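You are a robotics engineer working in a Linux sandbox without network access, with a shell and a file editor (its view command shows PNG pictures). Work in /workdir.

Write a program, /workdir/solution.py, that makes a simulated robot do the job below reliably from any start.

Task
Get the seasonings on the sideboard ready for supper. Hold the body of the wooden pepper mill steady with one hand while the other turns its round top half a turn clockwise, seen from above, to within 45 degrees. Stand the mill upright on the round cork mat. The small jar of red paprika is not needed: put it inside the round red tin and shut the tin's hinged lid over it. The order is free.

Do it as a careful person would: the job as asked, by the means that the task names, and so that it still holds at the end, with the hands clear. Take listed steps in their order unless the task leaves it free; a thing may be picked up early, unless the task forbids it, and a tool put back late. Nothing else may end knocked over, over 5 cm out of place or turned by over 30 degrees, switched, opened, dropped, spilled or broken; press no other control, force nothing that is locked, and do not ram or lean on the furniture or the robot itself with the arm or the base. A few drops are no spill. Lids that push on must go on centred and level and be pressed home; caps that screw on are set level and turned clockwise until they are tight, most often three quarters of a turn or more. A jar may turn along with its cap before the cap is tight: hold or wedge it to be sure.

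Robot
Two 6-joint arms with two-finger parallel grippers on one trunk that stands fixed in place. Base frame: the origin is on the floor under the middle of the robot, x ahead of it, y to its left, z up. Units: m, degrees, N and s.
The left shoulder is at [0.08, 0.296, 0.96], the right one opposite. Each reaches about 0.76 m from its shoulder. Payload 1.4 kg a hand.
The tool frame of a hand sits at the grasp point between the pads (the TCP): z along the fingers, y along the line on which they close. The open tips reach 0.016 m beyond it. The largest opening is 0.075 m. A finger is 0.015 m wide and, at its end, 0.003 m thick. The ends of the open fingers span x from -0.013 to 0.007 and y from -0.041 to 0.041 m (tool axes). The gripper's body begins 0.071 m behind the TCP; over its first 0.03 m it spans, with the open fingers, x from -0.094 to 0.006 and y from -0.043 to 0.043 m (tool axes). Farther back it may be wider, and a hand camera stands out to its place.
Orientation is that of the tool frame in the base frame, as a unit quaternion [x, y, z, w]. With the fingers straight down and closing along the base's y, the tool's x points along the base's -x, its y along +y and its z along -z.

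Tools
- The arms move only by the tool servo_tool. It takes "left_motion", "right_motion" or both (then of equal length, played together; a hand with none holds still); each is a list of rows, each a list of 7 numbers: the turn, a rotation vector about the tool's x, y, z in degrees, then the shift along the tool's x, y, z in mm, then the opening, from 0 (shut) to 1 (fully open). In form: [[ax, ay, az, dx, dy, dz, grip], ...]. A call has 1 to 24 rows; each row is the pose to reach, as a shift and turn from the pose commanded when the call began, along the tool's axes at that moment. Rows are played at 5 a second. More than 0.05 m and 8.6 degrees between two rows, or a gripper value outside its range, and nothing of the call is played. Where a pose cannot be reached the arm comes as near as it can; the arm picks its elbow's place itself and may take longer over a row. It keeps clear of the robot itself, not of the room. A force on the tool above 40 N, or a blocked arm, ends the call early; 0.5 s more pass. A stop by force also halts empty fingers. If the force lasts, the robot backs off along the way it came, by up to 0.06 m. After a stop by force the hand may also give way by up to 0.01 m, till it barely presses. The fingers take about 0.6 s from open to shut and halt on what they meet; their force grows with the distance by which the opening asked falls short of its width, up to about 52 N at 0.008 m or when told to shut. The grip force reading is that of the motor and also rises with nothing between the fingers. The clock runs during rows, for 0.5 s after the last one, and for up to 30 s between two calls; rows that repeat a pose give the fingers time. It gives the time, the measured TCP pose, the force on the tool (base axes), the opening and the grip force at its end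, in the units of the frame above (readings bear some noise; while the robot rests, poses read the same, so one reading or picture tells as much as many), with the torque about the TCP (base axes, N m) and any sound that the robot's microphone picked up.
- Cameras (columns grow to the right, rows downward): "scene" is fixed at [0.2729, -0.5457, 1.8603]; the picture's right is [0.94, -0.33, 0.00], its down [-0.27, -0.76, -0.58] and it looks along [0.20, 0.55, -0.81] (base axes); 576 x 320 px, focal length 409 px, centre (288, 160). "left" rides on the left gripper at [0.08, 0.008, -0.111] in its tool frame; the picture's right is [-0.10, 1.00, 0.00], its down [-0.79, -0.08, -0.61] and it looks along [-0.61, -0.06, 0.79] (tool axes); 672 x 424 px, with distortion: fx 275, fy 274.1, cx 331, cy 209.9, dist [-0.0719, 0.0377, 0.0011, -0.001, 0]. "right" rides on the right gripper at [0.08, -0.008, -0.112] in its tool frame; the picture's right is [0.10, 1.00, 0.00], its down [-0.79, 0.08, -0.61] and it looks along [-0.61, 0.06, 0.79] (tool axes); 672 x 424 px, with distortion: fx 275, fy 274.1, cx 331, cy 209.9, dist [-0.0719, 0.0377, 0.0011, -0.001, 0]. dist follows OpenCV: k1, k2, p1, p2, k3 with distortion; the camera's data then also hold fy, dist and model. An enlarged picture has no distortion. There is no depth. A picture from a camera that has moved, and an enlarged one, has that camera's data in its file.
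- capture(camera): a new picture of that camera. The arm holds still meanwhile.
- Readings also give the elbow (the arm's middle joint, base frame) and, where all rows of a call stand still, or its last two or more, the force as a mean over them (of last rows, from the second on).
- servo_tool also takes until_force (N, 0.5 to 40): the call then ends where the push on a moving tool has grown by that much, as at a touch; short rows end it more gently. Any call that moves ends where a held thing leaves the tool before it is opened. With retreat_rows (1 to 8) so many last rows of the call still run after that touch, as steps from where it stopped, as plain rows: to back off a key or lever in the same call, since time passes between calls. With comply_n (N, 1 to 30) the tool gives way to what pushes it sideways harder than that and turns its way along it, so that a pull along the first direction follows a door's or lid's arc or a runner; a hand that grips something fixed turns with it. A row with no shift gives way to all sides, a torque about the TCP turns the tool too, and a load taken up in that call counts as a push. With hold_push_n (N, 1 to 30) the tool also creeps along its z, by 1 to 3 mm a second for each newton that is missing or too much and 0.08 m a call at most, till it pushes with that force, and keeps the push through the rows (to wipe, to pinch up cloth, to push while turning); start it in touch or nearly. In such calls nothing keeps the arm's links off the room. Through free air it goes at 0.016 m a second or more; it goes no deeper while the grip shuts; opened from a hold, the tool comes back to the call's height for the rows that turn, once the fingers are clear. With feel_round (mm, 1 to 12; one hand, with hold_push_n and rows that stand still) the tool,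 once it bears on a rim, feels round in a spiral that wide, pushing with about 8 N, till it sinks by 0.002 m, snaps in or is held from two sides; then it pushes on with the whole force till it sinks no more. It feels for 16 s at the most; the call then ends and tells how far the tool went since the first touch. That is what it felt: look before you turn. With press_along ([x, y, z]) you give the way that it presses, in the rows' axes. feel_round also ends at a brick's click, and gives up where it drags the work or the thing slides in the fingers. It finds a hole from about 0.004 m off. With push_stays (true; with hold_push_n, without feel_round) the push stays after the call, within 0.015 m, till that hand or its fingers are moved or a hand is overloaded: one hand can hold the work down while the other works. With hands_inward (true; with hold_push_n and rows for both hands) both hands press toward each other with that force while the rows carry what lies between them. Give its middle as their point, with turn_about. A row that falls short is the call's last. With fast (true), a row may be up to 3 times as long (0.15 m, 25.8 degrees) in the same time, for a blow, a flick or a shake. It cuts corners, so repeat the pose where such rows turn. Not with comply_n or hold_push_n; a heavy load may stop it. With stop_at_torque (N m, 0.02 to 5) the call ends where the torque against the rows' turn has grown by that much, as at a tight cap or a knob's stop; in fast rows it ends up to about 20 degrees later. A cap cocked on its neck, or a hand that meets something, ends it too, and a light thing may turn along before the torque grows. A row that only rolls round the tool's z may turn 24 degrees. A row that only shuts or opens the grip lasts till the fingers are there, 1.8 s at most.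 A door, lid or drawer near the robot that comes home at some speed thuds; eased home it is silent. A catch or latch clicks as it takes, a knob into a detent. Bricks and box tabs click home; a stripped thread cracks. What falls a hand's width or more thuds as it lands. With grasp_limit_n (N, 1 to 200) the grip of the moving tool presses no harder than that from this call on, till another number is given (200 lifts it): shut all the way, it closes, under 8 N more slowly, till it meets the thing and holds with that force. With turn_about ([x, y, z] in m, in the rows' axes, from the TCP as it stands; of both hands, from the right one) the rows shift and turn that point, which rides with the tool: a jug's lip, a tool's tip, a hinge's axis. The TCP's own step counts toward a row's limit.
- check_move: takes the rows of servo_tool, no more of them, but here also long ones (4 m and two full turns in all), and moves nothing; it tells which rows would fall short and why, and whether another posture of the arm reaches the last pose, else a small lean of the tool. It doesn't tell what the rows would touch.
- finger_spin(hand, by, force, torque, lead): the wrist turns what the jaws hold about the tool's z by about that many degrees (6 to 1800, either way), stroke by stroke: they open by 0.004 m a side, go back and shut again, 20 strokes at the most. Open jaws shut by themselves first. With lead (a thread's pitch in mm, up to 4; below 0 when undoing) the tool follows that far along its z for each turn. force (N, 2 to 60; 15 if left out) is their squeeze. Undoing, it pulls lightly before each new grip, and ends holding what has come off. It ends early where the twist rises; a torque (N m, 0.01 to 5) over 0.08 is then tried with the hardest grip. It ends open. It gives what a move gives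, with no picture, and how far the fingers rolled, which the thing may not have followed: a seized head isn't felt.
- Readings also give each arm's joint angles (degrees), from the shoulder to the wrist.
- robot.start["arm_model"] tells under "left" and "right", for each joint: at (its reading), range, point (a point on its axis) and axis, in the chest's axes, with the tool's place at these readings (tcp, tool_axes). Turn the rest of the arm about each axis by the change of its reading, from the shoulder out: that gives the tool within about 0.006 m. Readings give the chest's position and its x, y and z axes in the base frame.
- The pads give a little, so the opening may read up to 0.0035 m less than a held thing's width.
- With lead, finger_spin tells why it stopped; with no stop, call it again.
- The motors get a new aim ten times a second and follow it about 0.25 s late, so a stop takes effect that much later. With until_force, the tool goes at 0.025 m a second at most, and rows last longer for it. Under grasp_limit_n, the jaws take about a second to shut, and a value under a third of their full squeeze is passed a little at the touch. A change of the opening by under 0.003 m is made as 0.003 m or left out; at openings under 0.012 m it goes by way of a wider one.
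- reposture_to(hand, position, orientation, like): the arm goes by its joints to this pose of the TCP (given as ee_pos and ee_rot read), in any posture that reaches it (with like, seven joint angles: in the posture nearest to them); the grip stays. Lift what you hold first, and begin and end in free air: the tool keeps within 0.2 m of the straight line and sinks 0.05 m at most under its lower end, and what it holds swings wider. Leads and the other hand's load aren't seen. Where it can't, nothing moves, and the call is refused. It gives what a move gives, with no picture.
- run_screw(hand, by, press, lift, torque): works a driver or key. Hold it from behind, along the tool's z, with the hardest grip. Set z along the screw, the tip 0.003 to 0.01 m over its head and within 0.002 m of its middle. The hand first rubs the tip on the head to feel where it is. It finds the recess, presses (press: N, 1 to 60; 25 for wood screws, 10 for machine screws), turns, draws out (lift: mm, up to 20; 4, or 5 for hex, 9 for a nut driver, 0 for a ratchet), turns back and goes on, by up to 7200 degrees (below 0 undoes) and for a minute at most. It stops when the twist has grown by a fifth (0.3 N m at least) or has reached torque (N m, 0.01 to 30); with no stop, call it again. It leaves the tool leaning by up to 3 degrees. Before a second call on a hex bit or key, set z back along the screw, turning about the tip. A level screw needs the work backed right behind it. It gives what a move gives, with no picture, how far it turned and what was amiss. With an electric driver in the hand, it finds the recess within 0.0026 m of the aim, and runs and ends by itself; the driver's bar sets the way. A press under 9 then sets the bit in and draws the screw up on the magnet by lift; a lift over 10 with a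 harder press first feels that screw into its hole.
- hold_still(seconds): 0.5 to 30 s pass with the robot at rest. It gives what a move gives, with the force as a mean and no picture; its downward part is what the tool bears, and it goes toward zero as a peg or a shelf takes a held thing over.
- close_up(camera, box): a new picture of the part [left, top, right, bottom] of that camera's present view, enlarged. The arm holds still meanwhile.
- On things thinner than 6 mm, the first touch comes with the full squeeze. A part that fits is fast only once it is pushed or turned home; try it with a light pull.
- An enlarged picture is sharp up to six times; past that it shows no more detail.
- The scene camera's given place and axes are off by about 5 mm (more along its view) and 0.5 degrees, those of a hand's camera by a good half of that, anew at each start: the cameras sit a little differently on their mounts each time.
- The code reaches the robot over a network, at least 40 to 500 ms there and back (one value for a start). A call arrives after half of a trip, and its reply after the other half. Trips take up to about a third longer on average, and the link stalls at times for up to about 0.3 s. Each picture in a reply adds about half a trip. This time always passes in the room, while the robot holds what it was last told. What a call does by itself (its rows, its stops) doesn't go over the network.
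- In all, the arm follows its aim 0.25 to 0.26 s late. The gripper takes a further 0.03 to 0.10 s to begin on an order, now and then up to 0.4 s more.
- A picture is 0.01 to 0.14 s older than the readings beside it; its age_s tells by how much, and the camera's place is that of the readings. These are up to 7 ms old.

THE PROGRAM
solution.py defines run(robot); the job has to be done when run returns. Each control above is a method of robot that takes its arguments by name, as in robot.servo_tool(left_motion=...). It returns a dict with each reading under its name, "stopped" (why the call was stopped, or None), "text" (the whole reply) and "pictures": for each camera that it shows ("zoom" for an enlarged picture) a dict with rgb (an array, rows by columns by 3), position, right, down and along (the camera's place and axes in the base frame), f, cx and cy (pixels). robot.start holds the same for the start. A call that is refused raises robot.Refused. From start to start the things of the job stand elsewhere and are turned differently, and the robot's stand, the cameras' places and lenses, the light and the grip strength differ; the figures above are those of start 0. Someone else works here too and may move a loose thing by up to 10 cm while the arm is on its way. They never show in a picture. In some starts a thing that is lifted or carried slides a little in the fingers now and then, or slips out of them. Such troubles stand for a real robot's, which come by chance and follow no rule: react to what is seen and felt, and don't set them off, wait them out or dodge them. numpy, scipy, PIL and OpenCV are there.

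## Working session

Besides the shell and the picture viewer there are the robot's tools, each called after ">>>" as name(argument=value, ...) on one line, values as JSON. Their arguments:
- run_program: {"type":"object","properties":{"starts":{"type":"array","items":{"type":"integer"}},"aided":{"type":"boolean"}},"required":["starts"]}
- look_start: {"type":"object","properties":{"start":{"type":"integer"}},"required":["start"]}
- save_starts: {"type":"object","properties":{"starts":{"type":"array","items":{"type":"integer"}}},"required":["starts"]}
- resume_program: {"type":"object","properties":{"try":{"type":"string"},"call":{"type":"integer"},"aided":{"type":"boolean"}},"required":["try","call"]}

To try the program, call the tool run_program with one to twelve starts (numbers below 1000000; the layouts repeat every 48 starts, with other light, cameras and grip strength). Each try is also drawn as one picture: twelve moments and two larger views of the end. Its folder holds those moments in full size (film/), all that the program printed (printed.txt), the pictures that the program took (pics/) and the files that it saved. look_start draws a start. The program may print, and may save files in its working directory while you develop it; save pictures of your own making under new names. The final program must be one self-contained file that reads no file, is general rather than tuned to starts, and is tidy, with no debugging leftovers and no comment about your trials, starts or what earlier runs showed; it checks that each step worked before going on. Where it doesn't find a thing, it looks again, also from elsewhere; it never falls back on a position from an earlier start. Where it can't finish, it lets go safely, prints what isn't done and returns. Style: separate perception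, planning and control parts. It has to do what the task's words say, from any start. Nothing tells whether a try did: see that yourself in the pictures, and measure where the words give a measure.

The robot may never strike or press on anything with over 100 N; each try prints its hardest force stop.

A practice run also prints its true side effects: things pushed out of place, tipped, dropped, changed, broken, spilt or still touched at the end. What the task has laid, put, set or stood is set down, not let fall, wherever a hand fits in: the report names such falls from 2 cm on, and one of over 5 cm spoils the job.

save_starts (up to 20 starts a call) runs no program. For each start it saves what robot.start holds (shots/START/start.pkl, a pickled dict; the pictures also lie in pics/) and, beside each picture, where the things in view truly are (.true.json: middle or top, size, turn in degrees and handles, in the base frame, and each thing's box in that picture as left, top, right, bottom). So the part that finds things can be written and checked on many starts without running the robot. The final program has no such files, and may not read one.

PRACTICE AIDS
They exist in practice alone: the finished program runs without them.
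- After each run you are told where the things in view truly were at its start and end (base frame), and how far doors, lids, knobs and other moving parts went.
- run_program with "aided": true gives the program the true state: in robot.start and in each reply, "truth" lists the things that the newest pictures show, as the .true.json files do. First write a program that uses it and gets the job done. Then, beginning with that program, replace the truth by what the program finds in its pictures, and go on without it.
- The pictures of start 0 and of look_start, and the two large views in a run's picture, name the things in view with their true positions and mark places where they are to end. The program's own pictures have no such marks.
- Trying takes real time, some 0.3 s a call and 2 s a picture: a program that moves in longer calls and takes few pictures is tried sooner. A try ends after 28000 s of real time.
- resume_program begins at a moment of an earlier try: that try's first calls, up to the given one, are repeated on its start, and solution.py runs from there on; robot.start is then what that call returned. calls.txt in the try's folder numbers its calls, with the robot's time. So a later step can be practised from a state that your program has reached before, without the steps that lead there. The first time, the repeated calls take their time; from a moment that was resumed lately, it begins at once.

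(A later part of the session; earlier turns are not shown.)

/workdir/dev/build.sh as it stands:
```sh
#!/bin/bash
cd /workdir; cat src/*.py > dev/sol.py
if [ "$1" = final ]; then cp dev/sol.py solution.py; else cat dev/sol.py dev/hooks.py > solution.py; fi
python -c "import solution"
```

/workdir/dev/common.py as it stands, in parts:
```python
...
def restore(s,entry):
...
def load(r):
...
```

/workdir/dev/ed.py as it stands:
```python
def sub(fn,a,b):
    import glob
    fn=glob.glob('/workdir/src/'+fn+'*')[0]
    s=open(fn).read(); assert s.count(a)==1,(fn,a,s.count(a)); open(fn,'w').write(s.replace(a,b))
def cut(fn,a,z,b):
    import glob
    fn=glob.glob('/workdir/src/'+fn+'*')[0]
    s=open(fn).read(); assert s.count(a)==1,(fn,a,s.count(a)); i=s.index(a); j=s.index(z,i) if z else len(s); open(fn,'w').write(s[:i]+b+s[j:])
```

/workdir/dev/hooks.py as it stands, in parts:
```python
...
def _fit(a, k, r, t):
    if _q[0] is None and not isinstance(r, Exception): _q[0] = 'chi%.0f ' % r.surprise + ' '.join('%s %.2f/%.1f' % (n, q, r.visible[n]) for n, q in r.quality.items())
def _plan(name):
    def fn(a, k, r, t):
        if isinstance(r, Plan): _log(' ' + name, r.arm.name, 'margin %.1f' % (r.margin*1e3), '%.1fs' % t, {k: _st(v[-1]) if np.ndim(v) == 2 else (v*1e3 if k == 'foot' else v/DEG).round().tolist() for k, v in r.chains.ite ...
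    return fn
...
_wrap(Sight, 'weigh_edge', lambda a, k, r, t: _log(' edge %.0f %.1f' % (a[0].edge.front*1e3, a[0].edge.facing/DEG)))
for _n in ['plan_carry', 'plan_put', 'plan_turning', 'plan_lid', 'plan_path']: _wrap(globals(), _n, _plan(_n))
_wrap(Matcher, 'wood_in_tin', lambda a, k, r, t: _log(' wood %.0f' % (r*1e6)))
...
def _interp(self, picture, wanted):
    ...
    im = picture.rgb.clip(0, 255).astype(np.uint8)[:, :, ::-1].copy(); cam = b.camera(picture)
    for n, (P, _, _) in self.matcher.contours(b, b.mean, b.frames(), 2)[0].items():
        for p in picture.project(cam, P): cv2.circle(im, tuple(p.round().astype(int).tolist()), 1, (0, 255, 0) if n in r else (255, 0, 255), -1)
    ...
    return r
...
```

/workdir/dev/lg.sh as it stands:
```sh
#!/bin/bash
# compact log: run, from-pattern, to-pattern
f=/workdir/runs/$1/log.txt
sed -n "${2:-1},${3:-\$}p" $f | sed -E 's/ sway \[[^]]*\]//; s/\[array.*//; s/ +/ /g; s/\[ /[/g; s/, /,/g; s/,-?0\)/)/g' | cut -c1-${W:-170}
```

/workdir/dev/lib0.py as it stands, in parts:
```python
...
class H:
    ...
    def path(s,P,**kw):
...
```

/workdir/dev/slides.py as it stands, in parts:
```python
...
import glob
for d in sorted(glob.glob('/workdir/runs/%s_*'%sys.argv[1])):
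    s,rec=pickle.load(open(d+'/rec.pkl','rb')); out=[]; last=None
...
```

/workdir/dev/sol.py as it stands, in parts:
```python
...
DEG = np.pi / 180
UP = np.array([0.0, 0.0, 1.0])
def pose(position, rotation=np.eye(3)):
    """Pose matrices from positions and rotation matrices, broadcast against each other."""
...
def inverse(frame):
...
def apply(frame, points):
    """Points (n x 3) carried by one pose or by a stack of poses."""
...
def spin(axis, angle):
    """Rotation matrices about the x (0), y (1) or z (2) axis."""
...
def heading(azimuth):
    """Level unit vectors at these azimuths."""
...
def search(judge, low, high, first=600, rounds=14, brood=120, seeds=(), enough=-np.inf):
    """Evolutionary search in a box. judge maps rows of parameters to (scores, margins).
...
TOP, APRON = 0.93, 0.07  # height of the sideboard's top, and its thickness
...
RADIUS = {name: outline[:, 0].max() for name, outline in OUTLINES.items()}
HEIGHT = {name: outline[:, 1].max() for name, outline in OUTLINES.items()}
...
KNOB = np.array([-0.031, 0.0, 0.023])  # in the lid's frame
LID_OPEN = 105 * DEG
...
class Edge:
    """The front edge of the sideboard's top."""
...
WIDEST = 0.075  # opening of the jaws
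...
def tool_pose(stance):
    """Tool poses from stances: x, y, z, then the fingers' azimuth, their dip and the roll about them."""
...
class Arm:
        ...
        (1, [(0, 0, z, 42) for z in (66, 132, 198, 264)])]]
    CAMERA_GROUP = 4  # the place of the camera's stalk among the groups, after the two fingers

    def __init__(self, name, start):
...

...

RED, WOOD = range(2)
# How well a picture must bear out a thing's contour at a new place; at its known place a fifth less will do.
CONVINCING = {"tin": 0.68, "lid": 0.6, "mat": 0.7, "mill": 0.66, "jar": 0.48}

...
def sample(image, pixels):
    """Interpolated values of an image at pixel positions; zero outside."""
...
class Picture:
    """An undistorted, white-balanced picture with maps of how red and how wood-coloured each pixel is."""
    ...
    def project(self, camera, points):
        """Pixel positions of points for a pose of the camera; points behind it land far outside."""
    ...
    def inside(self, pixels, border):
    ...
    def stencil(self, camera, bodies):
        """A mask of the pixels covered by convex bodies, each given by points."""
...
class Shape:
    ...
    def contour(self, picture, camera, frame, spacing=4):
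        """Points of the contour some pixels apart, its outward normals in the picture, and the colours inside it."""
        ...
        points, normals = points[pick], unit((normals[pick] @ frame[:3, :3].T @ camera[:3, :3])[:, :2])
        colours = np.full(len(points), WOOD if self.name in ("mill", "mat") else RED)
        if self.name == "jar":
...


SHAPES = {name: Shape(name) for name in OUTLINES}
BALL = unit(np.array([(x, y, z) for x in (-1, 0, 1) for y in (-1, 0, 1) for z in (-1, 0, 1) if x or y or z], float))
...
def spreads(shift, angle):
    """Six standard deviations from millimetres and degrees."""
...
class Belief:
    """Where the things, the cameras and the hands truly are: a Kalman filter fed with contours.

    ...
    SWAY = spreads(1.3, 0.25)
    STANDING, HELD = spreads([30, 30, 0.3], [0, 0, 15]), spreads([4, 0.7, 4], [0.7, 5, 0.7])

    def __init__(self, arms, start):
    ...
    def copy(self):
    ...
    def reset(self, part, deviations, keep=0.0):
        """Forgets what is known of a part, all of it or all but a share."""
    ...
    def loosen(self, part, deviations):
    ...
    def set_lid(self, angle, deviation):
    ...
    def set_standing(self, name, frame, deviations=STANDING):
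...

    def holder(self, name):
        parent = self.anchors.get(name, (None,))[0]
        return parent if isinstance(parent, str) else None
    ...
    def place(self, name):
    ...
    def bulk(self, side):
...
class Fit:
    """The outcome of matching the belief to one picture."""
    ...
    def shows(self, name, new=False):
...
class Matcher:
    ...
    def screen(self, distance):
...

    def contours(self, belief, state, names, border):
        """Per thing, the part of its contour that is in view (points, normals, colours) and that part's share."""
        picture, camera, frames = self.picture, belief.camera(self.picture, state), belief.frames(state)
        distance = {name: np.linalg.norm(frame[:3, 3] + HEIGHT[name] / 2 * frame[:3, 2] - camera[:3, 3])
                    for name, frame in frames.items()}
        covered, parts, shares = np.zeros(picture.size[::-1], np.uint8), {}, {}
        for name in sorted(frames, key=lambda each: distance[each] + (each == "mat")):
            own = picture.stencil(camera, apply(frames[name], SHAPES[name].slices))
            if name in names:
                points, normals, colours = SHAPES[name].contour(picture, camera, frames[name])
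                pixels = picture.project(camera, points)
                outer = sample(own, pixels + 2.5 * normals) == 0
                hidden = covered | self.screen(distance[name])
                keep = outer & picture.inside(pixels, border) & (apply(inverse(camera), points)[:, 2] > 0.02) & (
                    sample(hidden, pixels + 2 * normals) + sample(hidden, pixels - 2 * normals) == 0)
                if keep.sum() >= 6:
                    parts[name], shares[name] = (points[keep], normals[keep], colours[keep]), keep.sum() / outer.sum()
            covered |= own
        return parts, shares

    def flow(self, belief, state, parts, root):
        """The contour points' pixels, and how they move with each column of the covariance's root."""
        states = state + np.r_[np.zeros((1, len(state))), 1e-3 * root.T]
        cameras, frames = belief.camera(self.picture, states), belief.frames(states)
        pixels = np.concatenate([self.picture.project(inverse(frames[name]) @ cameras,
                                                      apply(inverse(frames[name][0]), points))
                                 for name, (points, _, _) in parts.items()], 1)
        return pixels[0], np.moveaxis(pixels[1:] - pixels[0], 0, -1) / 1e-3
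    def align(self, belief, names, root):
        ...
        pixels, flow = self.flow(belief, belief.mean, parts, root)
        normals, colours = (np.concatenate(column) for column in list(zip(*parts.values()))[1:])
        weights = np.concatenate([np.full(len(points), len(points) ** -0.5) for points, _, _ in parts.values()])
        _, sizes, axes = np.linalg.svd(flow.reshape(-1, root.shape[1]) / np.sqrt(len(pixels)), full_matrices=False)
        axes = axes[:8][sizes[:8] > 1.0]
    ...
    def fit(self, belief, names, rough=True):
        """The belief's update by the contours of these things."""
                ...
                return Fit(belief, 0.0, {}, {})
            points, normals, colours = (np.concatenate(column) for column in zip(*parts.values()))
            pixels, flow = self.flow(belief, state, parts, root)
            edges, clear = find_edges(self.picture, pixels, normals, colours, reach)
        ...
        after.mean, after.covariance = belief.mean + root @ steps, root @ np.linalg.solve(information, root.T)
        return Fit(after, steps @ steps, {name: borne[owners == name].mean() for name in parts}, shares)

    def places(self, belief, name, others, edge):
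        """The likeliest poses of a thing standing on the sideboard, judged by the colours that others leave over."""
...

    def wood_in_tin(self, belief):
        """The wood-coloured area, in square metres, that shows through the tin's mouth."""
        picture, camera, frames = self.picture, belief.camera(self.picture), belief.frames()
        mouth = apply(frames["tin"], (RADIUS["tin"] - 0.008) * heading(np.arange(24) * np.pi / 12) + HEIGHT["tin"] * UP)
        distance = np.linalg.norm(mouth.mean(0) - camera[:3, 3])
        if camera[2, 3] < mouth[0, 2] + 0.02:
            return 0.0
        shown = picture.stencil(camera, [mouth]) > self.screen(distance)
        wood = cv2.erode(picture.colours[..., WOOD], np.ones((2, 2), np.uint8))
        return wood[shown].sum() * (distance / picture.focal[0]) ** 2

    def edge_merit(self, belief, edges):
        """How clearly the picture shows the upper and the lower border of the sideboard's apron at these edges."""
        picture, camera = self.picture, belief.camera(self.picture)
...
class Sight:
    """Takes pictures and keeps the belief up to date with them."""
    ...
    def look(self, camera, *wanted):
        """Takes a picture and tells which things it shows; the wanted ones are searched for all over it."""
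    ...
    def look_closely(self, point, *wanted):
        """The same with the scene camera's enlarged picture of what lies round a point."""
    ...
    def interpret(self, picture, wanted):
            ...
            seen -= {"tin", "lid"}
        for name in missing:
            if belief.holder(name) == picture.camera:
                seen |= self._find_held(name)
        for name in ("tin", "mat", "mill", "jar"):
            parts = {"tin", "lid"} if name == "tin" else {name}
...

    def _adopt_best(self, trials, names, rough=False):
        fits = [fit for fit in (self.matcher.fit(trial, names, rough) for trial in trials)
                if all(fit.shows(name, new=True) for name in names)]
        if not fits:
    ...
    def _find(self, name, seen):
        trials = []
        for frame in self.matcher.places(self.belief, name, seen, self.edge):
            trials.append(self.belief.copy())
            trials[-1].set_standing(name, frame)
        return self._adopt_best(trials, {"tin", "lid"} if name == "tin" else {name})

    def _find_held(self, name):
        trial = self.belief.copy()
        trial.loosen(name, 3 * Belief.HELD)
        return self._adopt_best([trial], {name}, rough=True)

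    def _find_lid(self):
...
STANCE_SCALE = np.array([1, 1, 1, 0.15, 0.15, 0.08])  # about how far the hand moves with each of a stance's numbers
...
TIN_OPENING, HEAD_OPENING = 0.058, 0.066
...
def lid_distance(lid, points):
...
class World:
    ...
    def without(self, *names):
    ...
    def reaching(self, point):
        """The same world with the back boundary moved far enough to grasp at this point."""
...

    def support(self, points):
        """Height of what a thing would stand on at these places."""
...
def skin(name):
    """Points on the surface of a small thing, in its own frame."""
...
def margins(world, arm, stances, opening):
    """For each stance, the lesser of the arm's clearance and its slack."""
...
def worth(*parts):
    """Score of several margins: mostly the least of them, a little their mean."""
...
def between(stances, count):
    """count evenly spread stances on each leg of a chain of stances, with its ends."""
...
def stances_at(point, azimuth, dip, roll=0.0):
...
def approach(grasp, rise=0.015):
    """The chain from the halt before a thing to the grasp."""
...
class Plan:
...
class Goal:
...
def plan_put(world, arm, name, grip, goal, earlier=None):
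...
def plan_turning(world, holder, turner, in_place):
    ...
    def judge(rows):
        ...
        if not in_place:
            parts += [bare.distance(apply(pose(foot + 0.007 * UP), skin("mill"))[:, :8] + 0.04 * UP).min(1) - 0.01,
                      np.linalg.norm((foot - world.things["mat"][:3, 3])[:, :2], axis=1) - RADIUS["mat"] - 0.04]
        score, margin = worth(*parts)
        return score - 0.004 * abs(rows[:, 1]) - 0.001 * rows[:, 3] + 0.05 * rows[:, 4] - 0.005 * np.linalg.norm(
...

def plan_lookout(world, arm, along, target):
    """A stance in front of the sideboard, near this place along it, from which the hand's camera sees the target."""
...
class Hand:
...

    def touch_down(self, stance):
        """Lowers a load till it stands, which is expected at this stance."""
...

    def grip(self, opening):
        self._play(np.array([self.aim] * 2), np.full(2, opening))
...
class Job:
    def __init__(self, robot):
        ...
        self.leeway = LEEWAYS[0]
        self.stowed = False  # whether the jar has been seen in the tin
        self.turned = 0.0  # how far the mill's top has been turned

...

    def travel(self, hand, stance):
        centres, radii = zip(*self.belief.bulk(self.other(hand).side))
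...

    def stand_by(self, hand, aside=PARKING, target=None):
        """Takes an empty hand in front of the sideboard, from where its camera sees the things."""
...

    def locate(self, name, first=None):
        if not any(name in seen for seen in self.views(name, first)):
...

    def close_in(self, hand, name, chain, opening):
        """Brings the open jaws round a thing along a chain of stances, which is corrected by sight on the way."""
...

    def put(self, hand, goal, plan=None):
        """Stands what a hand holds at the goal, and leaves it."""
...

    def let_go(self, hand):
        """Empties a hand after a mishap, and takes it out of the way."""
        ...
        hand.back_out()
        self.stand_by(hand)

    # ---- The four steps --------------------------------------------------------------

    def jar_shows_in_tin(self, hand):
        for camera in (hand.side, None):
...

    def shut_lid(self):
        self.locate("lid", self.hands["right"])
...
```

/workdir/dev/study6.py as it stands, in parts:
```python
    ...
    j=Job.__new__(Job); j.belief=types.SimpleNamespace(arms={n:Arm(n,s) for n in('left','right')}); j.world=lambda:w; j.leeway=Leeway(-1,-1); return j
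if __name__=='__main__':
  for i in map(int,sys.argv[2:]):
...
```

View /workdir/dev/m.png

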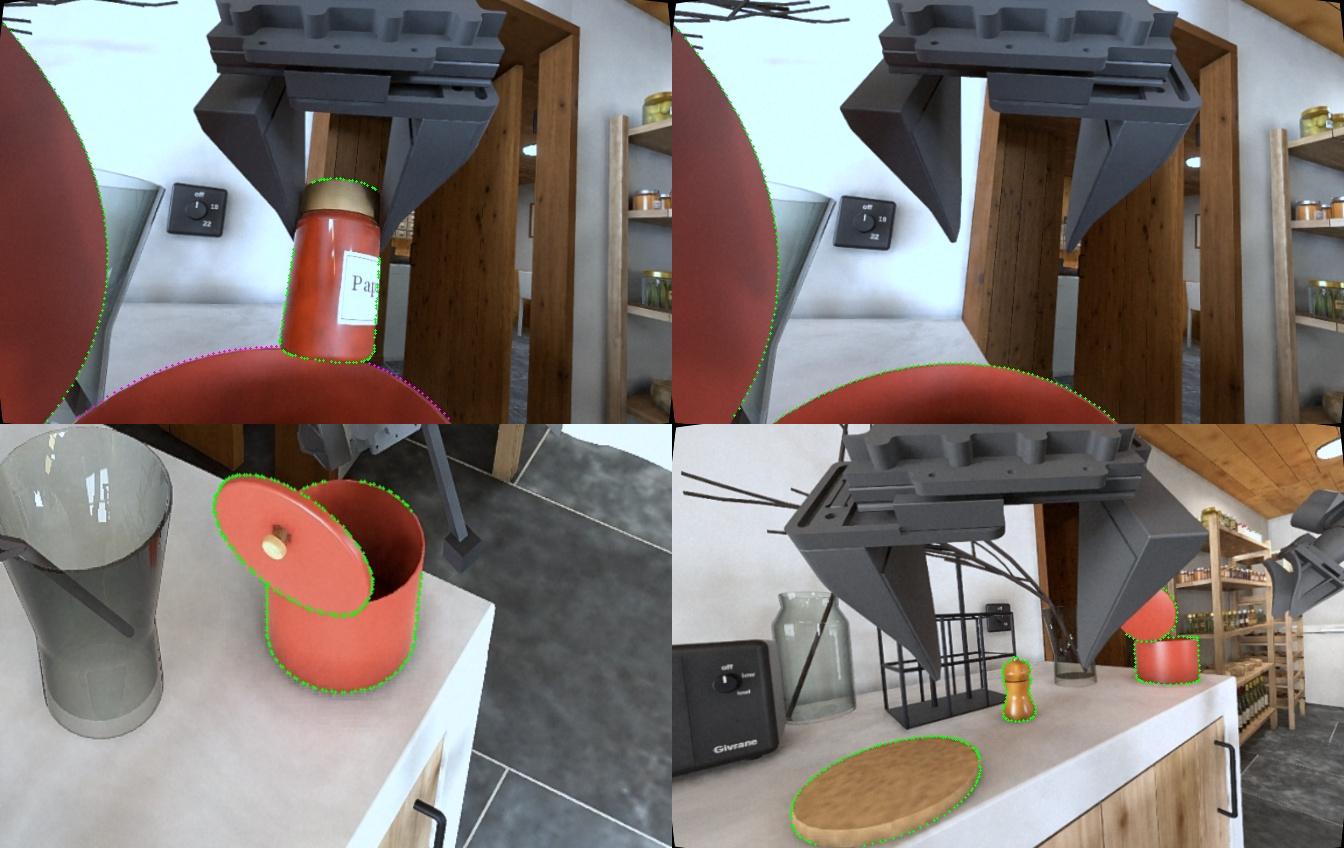

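```bash
cd /workdir && rm -rf src_ctx4 && cp -r src src_ctx4 && cd dev && cat > e1.py <<'EOF'
from ed import *
cut('10','    def contours(self, belief, state, names, border):','    def flow(self','''    def contours(self, belief, state, names, border):
        """Per thing, the part of its contour that is in view, and that part's share.

        A part is given by points, normals, colours, and how telling the points are: little against their own colour.
        """
        picture, camera, frames = self.picture, belief.camera(self.picture, state), belief.frames(state)
        distance = {name: np.linalg.norm(frame[:3, 3] + HEIGHT[name] / 2 * frame[:3, 2] - camera[:3, 3])
                    for name, frame in frames.items()}
        masks = {name: picture.stencil(camera, apply(frame, SHAPES[name].slices)) for name, frame in frames.items()}
        covered, parts, shares = np.zeros(picture.size[::-1], np.uint8), {}, {}
        for name in sorted(frames, key=lambda each: distance[each] + (each == "mat")):
            if name in names:
                points, normals, colours = SHAPES[name].contour(picture, camera, frames[name])
                pixels = picture.project(camera, points)
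                beside = {other: sample(mask, pixels + 2.5 * normals) > 0 for other, mask in masks.items()}
                hidden = covered | self.screen(distance[name])
                keep = ~beside[name] & picture.inside(pixels, border) & (apply(inverse(camera), points)[:, 2] > 0.02)
                keep &= sample(hidden, pixels + 2 * normals) + sample(hidden, pixels - 2 * normals) == 0
                telling = np.where(np.any([beside[other] & (colours == COLOUR[other]) for other in masks], 0), 0.25, 1)
                if keep.sum() >= 6:
                    parts[name] = points[keep], normals[keep], colours[keep], telling[keep]
                    shares[name] = keep.sum() / (~beside[name]).sum()
            covered |= masks[name]
        return parts, shares

''')
sub('10','''RED, WOOD = range(2)
''','''RED, WOOD = range(2)
COLOUR = {"tin": RED, "lid": RED, "mat": WOOD, "mill": WOOD, "jar": RED}
''')
sub('10','''np.full(len(points), WOOD if self.name in ("mill", "mat") else RED)''','''np.full(len(points), COLOUR[self.name])''')
sub('10','''for name, (points, _, _) in parts.items()], 1)''','''for name, (points, *_) in parts.items()], 1)''')
sub('10','''        normals, colours = (np.concatenate(column) for column in list(zip(*parts.values()))[1:])
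        weights = np.concatenate([np.full(len(points), len(points) ** -0.5) for points, _, _ in parts.values()])
''','''        _, normals, colours, _ = (np.concatenate(column) for column in zip(*parts.values()))
        weights = np.concatenate([np.full(len(points), len(points) ** -0.5) for points, *_ in parts.values()])
''')
sub('10','''            points, normals, colours = (np.concatenate(column) for column in zip(*parts.values()))
''','''            points, normals, colours, telling = (np.concatenate(column) for column in zip(*parts.values()))
''')
sub('10','''        return Fit(after, steps @ steps, {name: borne[owners == name].mean() for name in parts}, shares)
''','''        quality = {name: np.average(borne, weights=telling * (owners == name)) for name in parts}
        return Fit(after, steps @ steps, quality, shares)
''')
cut('10','    def wood_in_tin(self, belief):','    def edge_merit','''    def wood_in_tin(self, belief):
        """The wood-coloured area, in square metres, that shows through the tin's mouth."""
        picture, camera, frames = self.picture, belief.camera(self.picture), belief.frames()
        mouth = apply(frames["tin"], (RADIUS["tin"] - 0.008) * heading(np.arange(24) * np.pi / 12) + HEIGHT["tin"] * UP)
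        distance = np.linalg.norm(mouth.mean(0) - camera[:3, 3])
        if camera[2, 3] < mouth[0, 2] + 0.02:
            return 0.0
        others = [apply(frames[name], SHAPES[name].slices.reshape(-1, 3)) for name in {"lid", "mill"} & set(frames)]
        hidden = self.screen(distance) | picture.stencil(camera, [*others, apply(frames["lid"], KNOB + 0.02 * BALL)])
        wood = cv2.erode(picture.colours[..., WOOD], np.ones((2, 2), np.uint8))
        return wood[picture.stencil(camera, [mouth]) > hidden].sum() * (distance / picture.focal[0]) ** 2

''')
sub('10','''    STANDING, HELD = spreads([30, 30, 0.3], [0, 0, 15]), spreads([4, 0.7, 4], [0.7, 5, 0.7])
''','''    STANDING = spreads([30, 30, 0.3], [0, 0, 15])
    HELD, SLID = spreads([4, 0.7, 4], [1, 5, 1]), spreads([6, 1.5, 6], [4, 8, 4])
''')
sub('10','''    def holder(self, name):
''','''    def set_slid(self, name, way):
        """A held thing has slid down in the jaws by about so much."""
        side = self.holder(name)
        self.anchors[name] = side, self.load(side)[1] @ pose(-way * UP)
        self.reset(name, self.SLID)

    def holder(self, name):
''')
sub('10','''        for name in missing:
            if belief.holder(name) == picture.camera:
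                seen |= self._find_held(name)
''','''        for name in missing:
            if belief.holder(name) == picture.camera or belief.holder(name) and name in wanted:
                seen |= self._find_held(name)
''')
sub('10','''        trial = self.belief.copy()
        trial.loosen(name, 3 * Belief.HELD)
        return self._adopt_best([trial], {name}, rough=True)
''','''        trials = []
        for way in np.arange(0, 0.5 * HEIGHT[name], 0.012):
            trials.append(self.belief.copy())
            trials[-1].set_slid(name, way)
        return self._adopt_best(trials, {name}, rough=True, new=False)
''')
sub('10','''    def _adopt_best(self, trials, names, rough=False):''','''    def _adopt_best(self, trials, names, rough=False, new=True):''')
sub('10','''if all(fit.shows(name, new=True) for name in names)]''','''if all(fit.shows(name, new) for name in names)]''')
EOF
python e1.py && sed -i 's/for n, (P, _, _) in/for n, (P, *_) in/' hooks.py && cd .. && dev/build.sh && cat > dev/replay.py <<'EOF'
from common import *
class R: pass
def sight_for(s,e):
    b=restore(s,e); r=R(); r.start=s
    si=Sight.__new__(Sight); si.robot=r; si.belief=b; si.edge=Edge(*e[4]) if e[4] else None
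    return si
def replay(s,e,wanted=None):
    si=sight_for(s,e); pic=Picture(e[0],e[1]); t=time.time()
    seen=si.interpret(pic,e[3] if wanted is None else wanted); t=time.time()-t
    f=si.matcher.fit(si.belief,si.belief.frames(),False)
    return si,seen,f,t
if __name__=='__main__':
    s,rec=load(sys.argv[1])
    for k in map(int,sys.argv[2:]):
        si,seen,f,t=replay(s,rec[k]); F=si.belief.frames()
        print(k,rec[k][0],seen,{n:((F[n][:3,3]-[0,0,TOP])*1e3).round().tolist() for n in F if si.belief.holder(n)},' '.join('%s %.2f/%.1f'%(n,q,f.visible[n]) for n,q in f.quality.items()),'%.1fs'%t)
EOF
cd dev; export OMP_NUM_THREADS=1 OPENBLAS_NUM_THREADS=1; python replay.py 021_start193 32 33 34 35 36 37 38 39 40; python replay.py 021_start209 33 34 35 36 37 38; python replay.py 021_start218 18 19
```

```text
32 left {'tin', 'mill'} {'mill': [534.0, 205.0, 7.0]} mill 0.73/0.6 tin 0.91/0.3 lid 0.89/0.2 0.6s
33 right {'tin', 'mill', 'mat', 'lid'} {'mill': [535.0, 205.0, 8.0]} lid 0.60/0.9 tin 0.86/0.6 mill 0.80/0.4 mat 1.00/0.4 0.2s
34 left {'mill'} {'mill': [586.0, 503.0, 16.0]} mill 0.85/0.7 mat 0.15/0.4 3.1s
35 left {'mill', 'mat'} {'mill': [589.0, 528.0, 15.0]} mill 0.80/0.7 mat 0.97/0.4 2.3s
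36 left {'mill', 'mat'} {'mill': [590.0, 530.0, 15.0]} mill 0.85/0.7 mat 1.00/0.4 2.1s
37 left {'mill', 'mat'} {'mill': [590.0, 531.0, 15.0]} mill 0.84/0.7 mat 1.00/0.4 2.2s
38 left {'mill', 'mat'} {} mill 0.87/1.0 mat 0.96/0.6 0.5s
39 left {'tin', 'mat', 'lid'} {} lid 0.86/1.0 tin 0.88/0.7 mat 0.99/0.3 0.3s
40 right {'tin', 'mill', 'mat', 'lid'} {} lid 0.57/0.9 tin 0.83/0.6 mill 0.60/1.0 mat 0.98/0.9 0.2s
33 left {'tin', 'lid', 'mill'} {'mill': [495.0, 369.0, 2.0]} mill 0.91/0.7 tin 0.74/0.5 lid 0.96/0.3 mat 0.06/0.5 2.9s
34 right {'tin', 'lid', 'mat', 'mill'} {'mill': [496.0, 370.0, 2.0]} lid 0.64/0.9 tin 0.99/0.6 mill 0.82/0.7 mat 0.99/0.8 1.3s
35 left {'mat', 'mill'} {'mill': [505.0, 479.0, 26.0]} mill 0.87/0.7 lid 0.45/0.3 tin 0.76/0.2 mat 1.00/0.3 0.9s
36 left {'tin', 'lid', 'mat', 'mill'} {} mill 0.86/1.0 lid 0.73/0.7 tin 0.86/0.4 mat 1.00/0.6 0.5s
37 left {'tin', 'lid', 'mat', 'mill'} {} mill 0.80/0.9 lid 0.80/1.0 tin 0.89/0.7 mat 1.00/0.4 0.3s
38 right {'tin', 'lid', 'mat', 'mill'} {} lid 0.67/0.9 tin 0.99/0.6 mill 0.64/1.0 mat 1.00/0.9 0.2s
18 left {'mat', 'tin', 'mill'} {'mill': [547.0, 326.0, 30.0]} mill 0.54/0.6 tin 0.81/0.4 mat 0.99/0.5 0.5s
19 left {'mat', 'jar', 'tin', 'mill'} {} mill 0.90/1.0 jar 0.81/0.6 tin 0.87/0.5 mat 0.99/0.8 0.6s
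```

```bash
cd /workdir/dev && cp sol.py sol_frozen.py && cat > reg1.py <<'EOF'
from replay import *
import glob,os
for d in sorted(glob.glob('/workdir/runs/%s_*'%sys.argv[1])):
    r=os.path.basename(d); s,rec=load(r); had=False; out=[]
    for k,e in enumerate(rec):
        A=e[2]['anchors']
        if 'jar' in A: had=True; continue
        if not had or e[4] is None: continue
        b=restore(s,e)
        si,seen,f,t=replay(s,e,['jar'])
        if 'jar' in seen: out.append('%d:FP(%.0f,%.0f q%.2f/%.1f)'%(k,*(si.belief.place('jar')[:2]*1e3),f.quality.get('jar',0),f.visible.get('jar',0)))
        if b.lid_angle>1: out.append('%d:%s wood%.0f'%(k,e[0][0],si.matcher.wood_in_tin(si.belief)*1e6))
        elif 'lid' in e[3]:
            si=sight_for(s,e); si.belief.set_lid(LID_OPEN,2*DEG); seen=si.interpret(Picture(e[0],e[1]),['lid'])
            f=si.matcher.fit(si.belief,si.belief.frames(),False)
            out.append('%d:%s lid%s%.0f q%.2f/%.1f'%(k,e[0][0],'*'*('lid' in seen),si.belief.lid_angle/DEG,f.quality.get('lid',0),f.visible.get('lid',0)))
    print(r,' '.join(out),flush=True)
EOF
export OMP_NUM_THREADS=1 OPENBLAS_NUM_THREADS=1; (python reg1.py 020 > reg020.txt 2>&1 &); python reg1.py 021 > reg021.txt 2>&1; sleep 20; cat reg020.txt reg021.txt | cut -c1-330
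```

```text
020_start147 11:r wood986 12:r wood986 13:r wood0 14:l lid*-0 q0.82/1.0
020_start150 13:r wood887 14:r wood888 15:r wood0 16:l lid*0 q0.84/1.0
020_start151 11:r wood977 12:r wood973 13:r wood0 14:l lid*0 q0.82/1.0
020_start152 11:r wood780 12:r wood783 13:r wood796 14:l lid*0 q0.79/1.0
020_start153 11:r wood941 12:r wood956 13:r wood0 14:l lid*0 q0.82/1.0
020_start154 11:r wood1028 12:r wood1025 13:r wood352 14:l lid*1 q0.79/0.8
020_start155 41:r wood34 42:s wood1287 43:r wood30 44:l wood0 45:FP(808,280 q0.69/0.3) 45:r wood0 46:l wood0 47:l lid*0 q0.80/1.0
020_start157 11:r wood615 12:r wood615 13:r wood0 14:l lid*0 q0.86/1.0
020_start160 11:r wood1012 12:r wood1082 13:r wood0 14:l lid*2 q0.79/0.8
020_start164 12:r wood443 13:r wood441 14:l wood0 15:r wood0 16:l lid*1 q0.80/0.6
020_start175 13:r wood964 14:r wood988 15:r wood0 16:l lid*0 q0.81/0.9
020_start177 12:r wood962 13:r wood885 14:r wood0 15:l lid*0 q0.82/1.0
021_start193 14:r wood1605 15:r wood1596 16:r wood0 17:l lid*0 q0.80/1.0 38:FP(839,-433 q0.59/0.5)
021_start204 16:r wood427 17:r wood429 18:r wood0 19:l lid*0 q0.88/0.9
021_start209 11:r wood1681 12:r wood1678 13:r wood0 14:l lid*0 q0.83/1.0
021_start214 11:r wood426 12:r wood395 13:r wood0 14:l lid*1 q0.78/1.0
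021_start216 11:r wood144 12:s wood1134 13:r wood140 14:r wood397 15:l lid*0 q0.86/1.0
021_start218 30:r wood0 31:s wood0 32:r wood0 33:s wood485 34:r wood0 35:r wood0 36:l lid*0 q0.86/0.9
021_start220 12:r wood859 13:r wood861 14:l wood0 15:r wood0 16:l lid*0 q0.83/1.0
021_start227 10:r wood794 11:r wood787 12:r wood0 13:l lid*0 q0.80/1.0
021_start229 11:r wood1583 12:r wood1578 13:r wood0 14:l lid*0 q0.78/1.0 23:FP(485,-381 q0.45/0.4)
021_start230 11:r wood309 12:r wood309 13:r wood0 14:l lid*1 q0.80/1.0
021_start232 10:r wood1204 11:r wood1205 12:r wood0 13:l lid*1 q0.71/0.8
021_start235 11:r wood3 12:s wood0 13:l wood0 14:l wood0 15:l wood0 16:l wood0 17:l wood0 18:l wood0 19:l wood0 20:r wood0 21:r wood0 22:l wood0 23:l wood0 24:l wood0 25:l wood0 26:l wood0 27:l wood0 28:l wood0 29:l wood0 30:r wood26 31:s wood0 32:l wood0 33:r wood26 34:s wood0 35:r wood10 36:r wood0 37:r wood0 38:r wood15 39:s 
```

```bash
cd /workdir && W=200 dev/lg.sh 021_start193 '/plan_carry/' '/== stow_jar/' | sed -n '12,36p' | cut -c1-170; echo; W=200 dev/lg.sh 021_start218 '/see 25/' '/see 29/' | cut -c1-170; echo;  W=200 dev/lg.sh 020_start175 '/plan_carry/' '/== stow_jar/' | sed -n '12,34p' | cut -c1-170
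```

```text
 see 9 left ['tin'] tin(548,-219) mat*(589,514) mill*(678,246) jar*(551,52,11) lid106 | chi0 mill 0.92/0.9 jar 0.81/0.5 tin 0.23/0.7 mat 0.99/0.4 tilt 1
 see 10 right ['tin'] tin(548,-219) mat*(589,514) mill(678,246) jar*(550,52,11) lid106 | chi0 jar 0.82/0.7 mill 0.67/0.2 mat 0.99/1.0 tilt 2
 see 11 scene ['tin'] tin(548,-219) mat(589,515) mill(678,246) jar*(551,53,10) lid106 | chi1 jar 0.83/0.4 lid 0.00/0.6 tin 0.04/0.4 sway tilt 1
 see 12 scene ['tin'] tin*(575,-265) mat*(589,515) mill*(678,246) jar(550,53,10) lid*106 | chi0 mill 0.95/1.0 jar 0.16/0.4 lid -0.00/1.0 tin 0.00/0.2 mat 1.00/1.0 sway ti
 plan_put right margin 16.5 1.3s {'put': [592,-263,1001,7,50,0]}
 plan_path right margin 16.7 3.4s {}
 t71 r 20 [560,-246,1114,6,49,1] lag [2.6 -1.3 1. ] [0. -0.5 0.1] w41.0 F [-11.3 -0.7 -9.1] 
 see 13 right tin*(575,-268) mat(589,514) mill(678,246) jar*(566,-247,123) lid*106 | chi4 jar 0.54/0.7 tin 0.95/0.4 lid 0.94/0.5 tilt 2
 plan_put right margin 17.8 1.3s {'put': [589,-266,1002,3,52,1]}
 t78 r 11 [586,-265,1000,3,53,1] lag [3.1 -1.7 2.5] [-0. -1. -0.1] w41.0 F [2.9 -0.1 1.6] 
 t79 r 1 [589,-265,999,3,53,1] lag [-0.1 -1.5 0.5] [-0. -0.2 -0. ] w41.0 F [4.9 1. 2.6] 
 t80 r 2 [589,-265,998,3,53,1] lag [0.3 -1.4 0.8] [-0. -0.3 -0. ] w57.7 F [-2.1 1.5 -0.6] 
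 t83 r 11 [558,-247,1106,5,49,1] lag [-0.6 1.4 3.7] [-0. -0.1 0.1] w57.7 F [-4. -1.2 -5.2] 
 see 14 right tin*(575,-266) mat(589,515) mill(678,246) lid*106 | chi2 tin 1.00/0.5 lid 0.97/0.5
 wood 1605
== stow_jar None turned 0 
 plan_carry left margin 20.0 1.8s {'pick': [678,246,972,-5,38,0],'put': [546,200,972,-5,38,0]}
 plan_path left margin 39.3 0.0s {}
 t143 l 12 [606,253,987,-6,39,0] lag [3.1 -0.8 -0.1] [0.1 -0.5 0.3] w74.9 F [-0.1 0.9 0.6] 
 see 20 left ['mill'] tin(576,-266) mat(589,514) mill*(677,246) lid0 | chi2 mill 0.93/1.0
 t146 l 3 [634,251,985,-6,38,0] lag [0.6 -1.3 -4.5] [0.3 0.5 0.3] w74.9 F [-6.5 1.1 -2.5] 
 see 21 left ['mill'] tin(576,-266) mat(589,514) mill*(677,246) lid0 | chi0 mill 0.93/1.0
 t148 l 5 [675,246,977,-6,38,0] lag [1.7 -0.8 -5.2] [0.2 0.4 0.2] w74.9 F [-9.8 1.5 -2.3] 
 t149 l 1 [678,247,973,-5,38,0] lag [0.4 -1.6 -5.4] [0. 0.5 0.1] w74.9 F [3. 0.6 1.1] 
 t151 l 2 [678,246,972,-5,38,0] lag [0.4 -1.2 -5.2] [0.1 0.5 0.2] w50.7 F [-3. 0.6 0.1] 

 see 25 left ['tin'] tin(648,-308) mat*(552,329) mill*(547,328,14) jar*(510,27,7) lid105 | chi1 mill 0.69/0.9 jar 0.92/0.6 tin 0.98/0.2 mat 1.00/0.7 tilt 1
 see 26 right ['tin'] tin(648,-308) mat*(552,329) mill*(547,328,14) jar*(510,27,7) lid105 | chi0 jar 0.80/0.7 mill 0.55/1.0 mat 0.94/0.9 tilt 2
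 see 27 scene ['tin'] tin*(648,-308) mat(552,329) mill(547,328,14) jar(509,27,7) lid*105 | chi1 lid 0.66/1.0 tin 0.91/0.8 jar 0.76/0.1 sway tilt 2
 plan_put right margin 4.2 1.2s {'put': [654,-307,1020,49,26,0]}
 plan_path right margin 8.4 17.1s {}
 t328 r 38 [646,-319,1123,48,11,1] lag [-0.4 0.6 4.9] [-0.4 -1.6 0.9] w41.0 F [-12.4 5.6 -6.6] 
 see 28 right tin(648,-308) mat(552,329) mill(547,328,14) jar*(656,-307,129) lid105 | chi3 lid 0.26/0.5 jar 0.76/0.7 mat 1.00/0.2 tilt 11
 see 29 left ['tin'] tin*(648,-308) mat*(552,329) mill*(547,328,14) jar*(657,-305,131) lid*105 | chi1 mill 0.70/0.9 lid 0.84/0.8 jar 0.95/0.5 tin 0.96/0.8 mat 0.99/0.7 ti

 see 8 right tin(618,-277) mat*(618,320) mill*(723,-3) jar*(623,12,7) lid105 | chi5 jar 0.82/0.7 mill 0.98/0.7 mat 0.99/0.7 tilt 2
 see 9 left ['tin'] tin(618,-277) mat*(618,320) mill*(723,-3) jar*(621,12,7) lid105 | chi0 jar 1.00/0.5 mill 0.86/1.0 tin 0.09/0.7 mat 0.99/0.9 tilt 3
 see 10 right ['tin'] tin(618,-277) mat*(618,320) mill*(723,-3) jar*(622,12,7) lid105 | chi0 jar 0.81/0.7 mill 0.95/0.7 mat 0.99/0.7 tilt 2
 see 11 scene ['tin'] tin*(677,-300) mat(618,319) mill(723,-4) jar(623,12,7) lid*105 | chi0 mill 0.97/0.2 lid 0.12/0.8 tin 0.05/0.5 sway tilt 2
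 plan_put right margin 8.3 0.8s {'put': [691,-299,998,7,42,0]}
 plan_path right margin 18.5 2.4s {}
 t60 r 26 [662,-280,1109,17,31,1] lag [1.9 0.6 5.8] [-0.1 -1. 0.5] w40.6 F [-13.2 1.7 -9.3] 
 see 12 right tin*(677,-302) mat(618,318) mill*(723,-5) jar*(667,-275,125) lid*105 | chi7 jar 0.52/0.7 tin 0.96/0.3 lid 0.78/0.5 mill 0.71/0.9 tilt 6
 plan_put right margin 9.3 0.7s {'put': [688,-300,999,5,44,1]}
 t65 r 11 [685,-302,997,5,44,1] lag [2.8 1.3 1.8] [-0.1 -0.4 -0.1] w40.6 F [-11.5 -0.3 -4.9] 
 t66 r 1 [689,-301,996,5,44,1] lag [-1.1 1.7 -0.2] [0.1 0.3 0. ] w40.6 F [12.5 -1.1 4.7] 
 t67 r 2 [688,-301,1001,5,44,1] lag [0.1 1. -5. ] [0.1 0.3 -0.1] w58.5 F [-12.1 -0.3 -4.4] 
 t70 r 11 [665,-284,1097,14,31,1] lag [-1.2 -1.9 9.9] [-0.1 -1.3 0.4] w58.5 F [2.5 0.2 -1. ] 
 see 13 right tin*(676,-303) mat(619,318) mill*(722,-6) lid*105 | chi5 tin 0.98/0.5 lid 0.85/0.7 mill 0.67/0.9
 wood 964
== stow_jar None turned 0 
 plan_carry right margin 16.7 0.9s {'pick': [721,-7,1003,22,19,0],'put': [611,-96,1004,22,19,0]}
 t104 r 2 [417,-335,1080,33,40,0] lag [-1.5 1.5 -0.3] [-0.3 -0.1 0.3] w74.5 F [2.6 -1.5 2.5] 
 plan_path right margin 31.8 0.0s {}
 t108 r 17 [655,-36,1022,22,19,0] lag [1.5 3.3 -3.9] [0.1 0.1 -0. ] w74.5 F [-7.5 -3.6 -2.1] 
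 see 19 right ['mill'] tin(676,-303) mat*(619,317) mill*(722,-6) lid0 | chi1 mill 0.88/1.0 mat 0.98/0.3
 t111 r 3 [682,-24,1019,22,18,0] lag [0.5 2.3 -6.3] [0. 0.7 -0.2] w74.5 F [-9.9 -4. -1.9] 
 see 20 right ['mill'] tin(676,-303) mat(619,317) mill*(722,-6) lid0 | chi0 mill 0.86/1.0 mat 0.95/0.2
```

```bash
cd /workdir/dev && cat > e2.py <<'EOF'
from ed import *
# planning: legs and peek
sub('20','''def plan_lookout(world, arm, along, target):''','''def legs(world, name, grip, chain):
    """A loaded hand's path, cut so that a load which slides down on one leg cannot shove anything far."""
    path = between(chain, 20)
    feet = (tool_pose(path) @ grip)[:, :3, 3]
    gaps = [np.linalg.norm((feet[1:] - frame[:3, 3])[:, :2], axis=1) - RADIUS[other] - RADIUS[name]
            for other, frame in world.without(name, "lid").things.items()]
    allowed = np.clip(np.min([np.ones(len(feet) - 1), *gaps], 0) + 0.03, 0.03, 0.12)
    count = np.cumsum(np.linalg.norm(np.diff(feet, axis=0) * [1, 1, 0.4], axis=1) / allowed)
    cuts = np.searchsorted(count, np.linspace(0, count[-1], int(count[-1]) + 2)[1:-1])
    return [leg for leg in np.split(path[1:], cuts) if len(leg)]


def plan_peek(world, arm):
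    """A stance from which the hand's camera looks past the lid into the tin, as steeply as may be."""
    target = world.things["tin"][:3, 3] + 0.07 * UP

    def stances(rows):
        azimuth, slope, distance = rows.T
        sight = (spin(2, azimuth) @ spin(1, slope))[..., 0]
        axes = tool_pose(stances_at(np.zeros(3), azimuth, slope + 15 * DEG))[..., :3, :3]
        return stances_at(target - distance[:, None] * sight - axes @ arm.CAMERA, azimuth, slope + 15 * DEG), sight

    def judge(rows):
        stance, sight = stances(rows)
        line = target - sight[:, None] * np.linspace(0.03, 0.25, 12)[:, None]
        score, margin = worth(margins(world, arm, stance, WIDEST) - 0.01, lid_distance(world.things["lid"], line).min(1) - 0.015)
        return score + 0.02 * rows[:, 1], margin

    best, margin = search(judge, [-85 * DEG, 20 * DEG, 0.17], [85 * DEG, 60 * DEG, 0.35], first=200, rounds=10, brood=60)
    return Plan(arm, margin, {"peek": stances(best[None])[0]})


def plan_lookout(world, arm, along, target):''')
sub('05','''    CAMERA_GROUP = 4  # the place of the camera's stalk among the groups, after the two fingers
''','''    CAMERA = np.array([0.08, 0.0, -0.111])  # in the tool's frame
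    CAMERA_GROUP = 4  # the place of the camera's stalk among the groups, after the two fingers
''')
sub('20','''            parts += [bare.distance(apply(pose(foot + 0.007 * UP), skin("mill"))[:, :8] + 0.04 * UP).min(1) - 0.01,
                      np.linalg.norm((foot - world.things["mat"][:3, 3])[:, :2], axis=1) - RADIUS["mat"] - 0.04]
''','''            parts.append(bare.distance(apply(pose(foot + 0.047 * UP), skin("mill")[:8])).min(1) - 0.01)
        if not in_place and "mat" in world.things:
            parts.append(np.linalg.norm((foot - world.things["mat"][:3, 3])[:, :2], axis=1) - RADIUS["mat"] - 0.04)
''')
# task
cut('40','    def travel(self, hand, stance):','    def stand_by','''    def clear_way(self, hand, stance):
        """A path on which a hand, with what it holds, gets to a stance."""
        centres, radii = zip(*self.belief.bulk(self.other(hand).side))
        world = replace(self.world(), other_arm=(np.concatenate(centres), np.concatenate(radii)))
        load = self.belief.load(hand.side)
        world = world.reaching(hand.stance[:3]).reaching(stance[:3]).without(*(load or ())[:1])
        plan = plan_path(world, hand.arm, hand.stance, stance, hand.width, load)
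        if plan.margin < min(self.leeway.later, 0):
            raise Trouble(f"the {hand.side} hand has no clear way")
        return plan.chains["path"]

    def travel(self, hand, stance):
        path = self.clear_way(hand, stance)
        hand.trim = np.zeros(6)
        hand.follow(path[1:], BRISK)

''')
cut('40','    def locate(self, name, first=None):','    def close_in','''    def finds(self, name, first=None):
        return any(name in seen for seen in self.views(name, first))

    def locate(self, name, first=None):
        if not self.finds(name, first):
            raise Trouble(f"the {name} is not to be seen")
        return self.belief.place(name)

''')
cut('40','    def put(self, hand, goal, plan=None):','    def let_go','''    def check_load(self, hand):
        """Feels and looks whether a load is still held, and how. Tells which things were seen."""
        name = self.belief.load(hand.side)[0]
        self.check_width(hand, name)
        seen = self.sight.look(hand.side, name)
        if name not in seen:
            seen |= self.sight.look(self.other(hand).side, name)
        if name not in seen:
            seen |= self.sight.look_closely(self.belief.place(name), name)
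        return seen

    def convey(self, hand, stance):
        """Takes a load towards a stance, leg by leg, for as long as it keeps its seat and the things their places."""
        world, (name, grip) = self.world(), self.belief.load(hand.side)
        *first_legs, last_leg = legs(world, name, grip, self.clear_way(hand, stance))
        hand.trim = hand.sag
        for leg in first_legs:
            hand.follow(leg, STEADY)
            self.check_load(hand)
            slide = np.linalg.norm((self.belief.load(hand.side)[1] - grip)[:3, 3])
            if slide > 0.006 or world.without(name).differs(self.world()):
                return
        hand.follow(last_leg, STEADY)

    def put(self, hand, goal, plan=None):
        """Stands what a hand holds at the goal, and leaves it."""
        name = self.belief.load(hand.side)[0]
        for attempt in range(9):
            seen = self.check_load(hand)
            if goal.thing and goal.thing not in seen:
                self.locate(goal.thing, self.other(hand))
            plan = plan_put(self.world(), hand.arm, *self.belief.load(hand.side), goal, plan)
            if plan.margin < self.leeway.later:
                raise Trouble(f"there is no room to put the {name} down")
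            chain = plan.chains["put"]
            if np.linalg.norm((chain[0] - hand.stance) * STANCE_SCALE) < 0.02 + 0.002 * attempt:
                break
            self.convey(hand, chain[0])
        else:
            raise Trouble(f"the {name} does not get to its place")
        hand.way_out = (TIN_OPENING, chain[-2::-1]) if goal.in_tin else (WIDEST, approach(chain[-1])[:1])
        hand.lower(chain, to_floor=not goal.fall)
        self.check_width(hand, name)
        self.set_free(name)
        hand.back_out()

    def set_free(self, name):
        """Takes a thing that is no longer held to stand right below where it was."""
        foot = self.belief.place(name)
        foot[2] = self.world().support(foot)
        self.belief.set_standing(name, pose(foot), spreads([5, 5, 0.3], 0))
        if name == "jar" and np.linalg.norm((foot - self.belief.place("tin"))[:2]) < RADIUS["tin"]:
            del self.belief.anchors[name]
            self.jar_left_in_tin = True

''')
sub('40','''        self.stowed = False  # whether the jar has been seen in the tin
''','''        self.jar_left_in_tin = False
        self.stowed = False  # whether that has been checked
''')
cut('40','    def jar_shows_in_tin(self, hand):','    def shut_lid','''    def tin_views(self, hand):
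        """Looks into the tin from more and more places, and yields what each picture shows."""
        yield self.sight.look(hand.side, "tin")
        yield self.sight.look_closely(self.belief.place("tin"), "tin")
        for each in (hand, self.other(hand)):
            plan = plan_peek(self.world(), each.arm)
            if plan.margin > 0:
                self.stand_by(self.other(each))
                self.travel(each, plan.chains["peek"][0])
                yield self.sight.look(each.side, "tin")

    def jar_shows_in_tin(self, hand):
        return any({"tin", "lid"} & seen and self.sight.matcher.wood_in_tin(self.belief) > 0.0002
                   for seen in self.tin_views(hand))

    def stow_jar(self):
        hand = self.hands["right"]
        if not self.jar_left_in_tin:
            hand = self.carry("jar", Goal("tin", 0.03, 0.05, self.leeway.fall))
        if not self.jar_shows_in_tin(hand) and self.finds("jar"):
            self.jar_left_in_tin = False
            raise Trouble("the jar is not in the tin")
        self.stowed = True

''')
sub('40','''        self.stand_by(hand)
        self.locate("lid", self.other(hand))
''','''        self.stand_by(hand)
        self.belief.set_lid(LID_OPEN, 2 * DEG)  # it counts as open until a picture shows it otherwise
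        self.locate("lid", self.other(hand))
''')
sub('20','''    def support(self, points):''','''    def differs(self, other):
        """Whether one of these things is elsewhere in the other world."""
        return any(np.linalg.norm((frame - other.things[name])[:3, 3]) > 0.008 for name, frame in self.things.items())

    def support(self, points):''')
cut('30','    def touch_down(self, stance):','    def grip(','''    def lower(self, chain, to_floor):
        """Lowers a load along a chain of stances: to its end, or until the load stands, as is expected there."""
        self.trim = self.sag * (not to_floor)
        self.follow(chain)
        for beyond in (0.003, 0.007, 0.011) if to_floor else ():
            before = self.stance[2]
            self.follow(chain[-1] - [0, 0, beyond, 0, 0, 0])
            if before - self.stance[2] < 0.0015 and self.stance[2] < chain[-1, 2] + 0.004:
                return

''')
EOF
python e2.py && cd .. && sed -i "s/'plan_lid', 'plan_path'\]/'plan_lid', 'plan_path', 'plan_peek']/; s/('pick', 'put', 'foot', 'swing')/('pick', 'put', 'foot', 'swing', 'peek')/" dev/hooks.py && dev/build.sh && cat dev/study7.py; cat dev/study5.py | head -40
```

```text
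from common import *
_s=sol.search
for r,k in (('020_start155',13),('019_start107',12)):
    s,rec=load(r); b=restore(s,rec[k]); w=World(Edge(*rec[k][4]),b.frames(),b.lid_angle); A=b.arms['right']; ld=b.load('right')
    p=plan_put(w,A,*ld,Goal('tin',.03,.05)); st=stance_of(b.tool('right')); end=p.chains['put'][0]
    def S(*a,**k):
        t=time.time(); o=_s(*a,**k); print('  search %.1f %.1fs'%(o[1]*1e3,time.time()-t)); return o
    sol.search=S
    q=plan_path(w.reaching(st[:3]).reaching(end[:3]).without('jar'),A,st,end,.041,ld); sol.search=_s
    print(p.margin*1e3,q.margin*1e3); print((q.chains['path']*[1e3,1e3,1e3,57.3,57.3,57.3]).round())
from common import *
s,T=truth(11); w0=true_world(11,T).without('jar'); w0.things['lid']=lid_frame(w0.things['tin'],0.); A=Arm('left',s)
for x,y in [(.66,.0),(.69,0),(.718,0),(.74,0),(.76,0),(.77,0),(.798,.048)]:
    w=w0.with_thing('mill',pose([x,y,TOP])); t=time.time()
    p=plan_carry(w,A,'mill',Goal(np.array([.59,.0,TOP]))); g=p.chains['pick'][1]
    print(x,y,'dist %.3f margin %.1f'%(np.hypot(x-A.base[0],y-A.base[1]),p.margin*1e3),'h %.0f short %.1f az %.0f dip %.0f'%((g[2]-TOP)*1e3,np.hypot(g[0]-x,g[1]-y)*1e3,g[3]/DEG,g[4]/DEG),'slack %.1f'%(A.solve(tool_pose(g))[1]*1e3),(A.solve(tool_pose(g))[0]/DEG).round(),'%.1fs'%(time.time()-t))
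```

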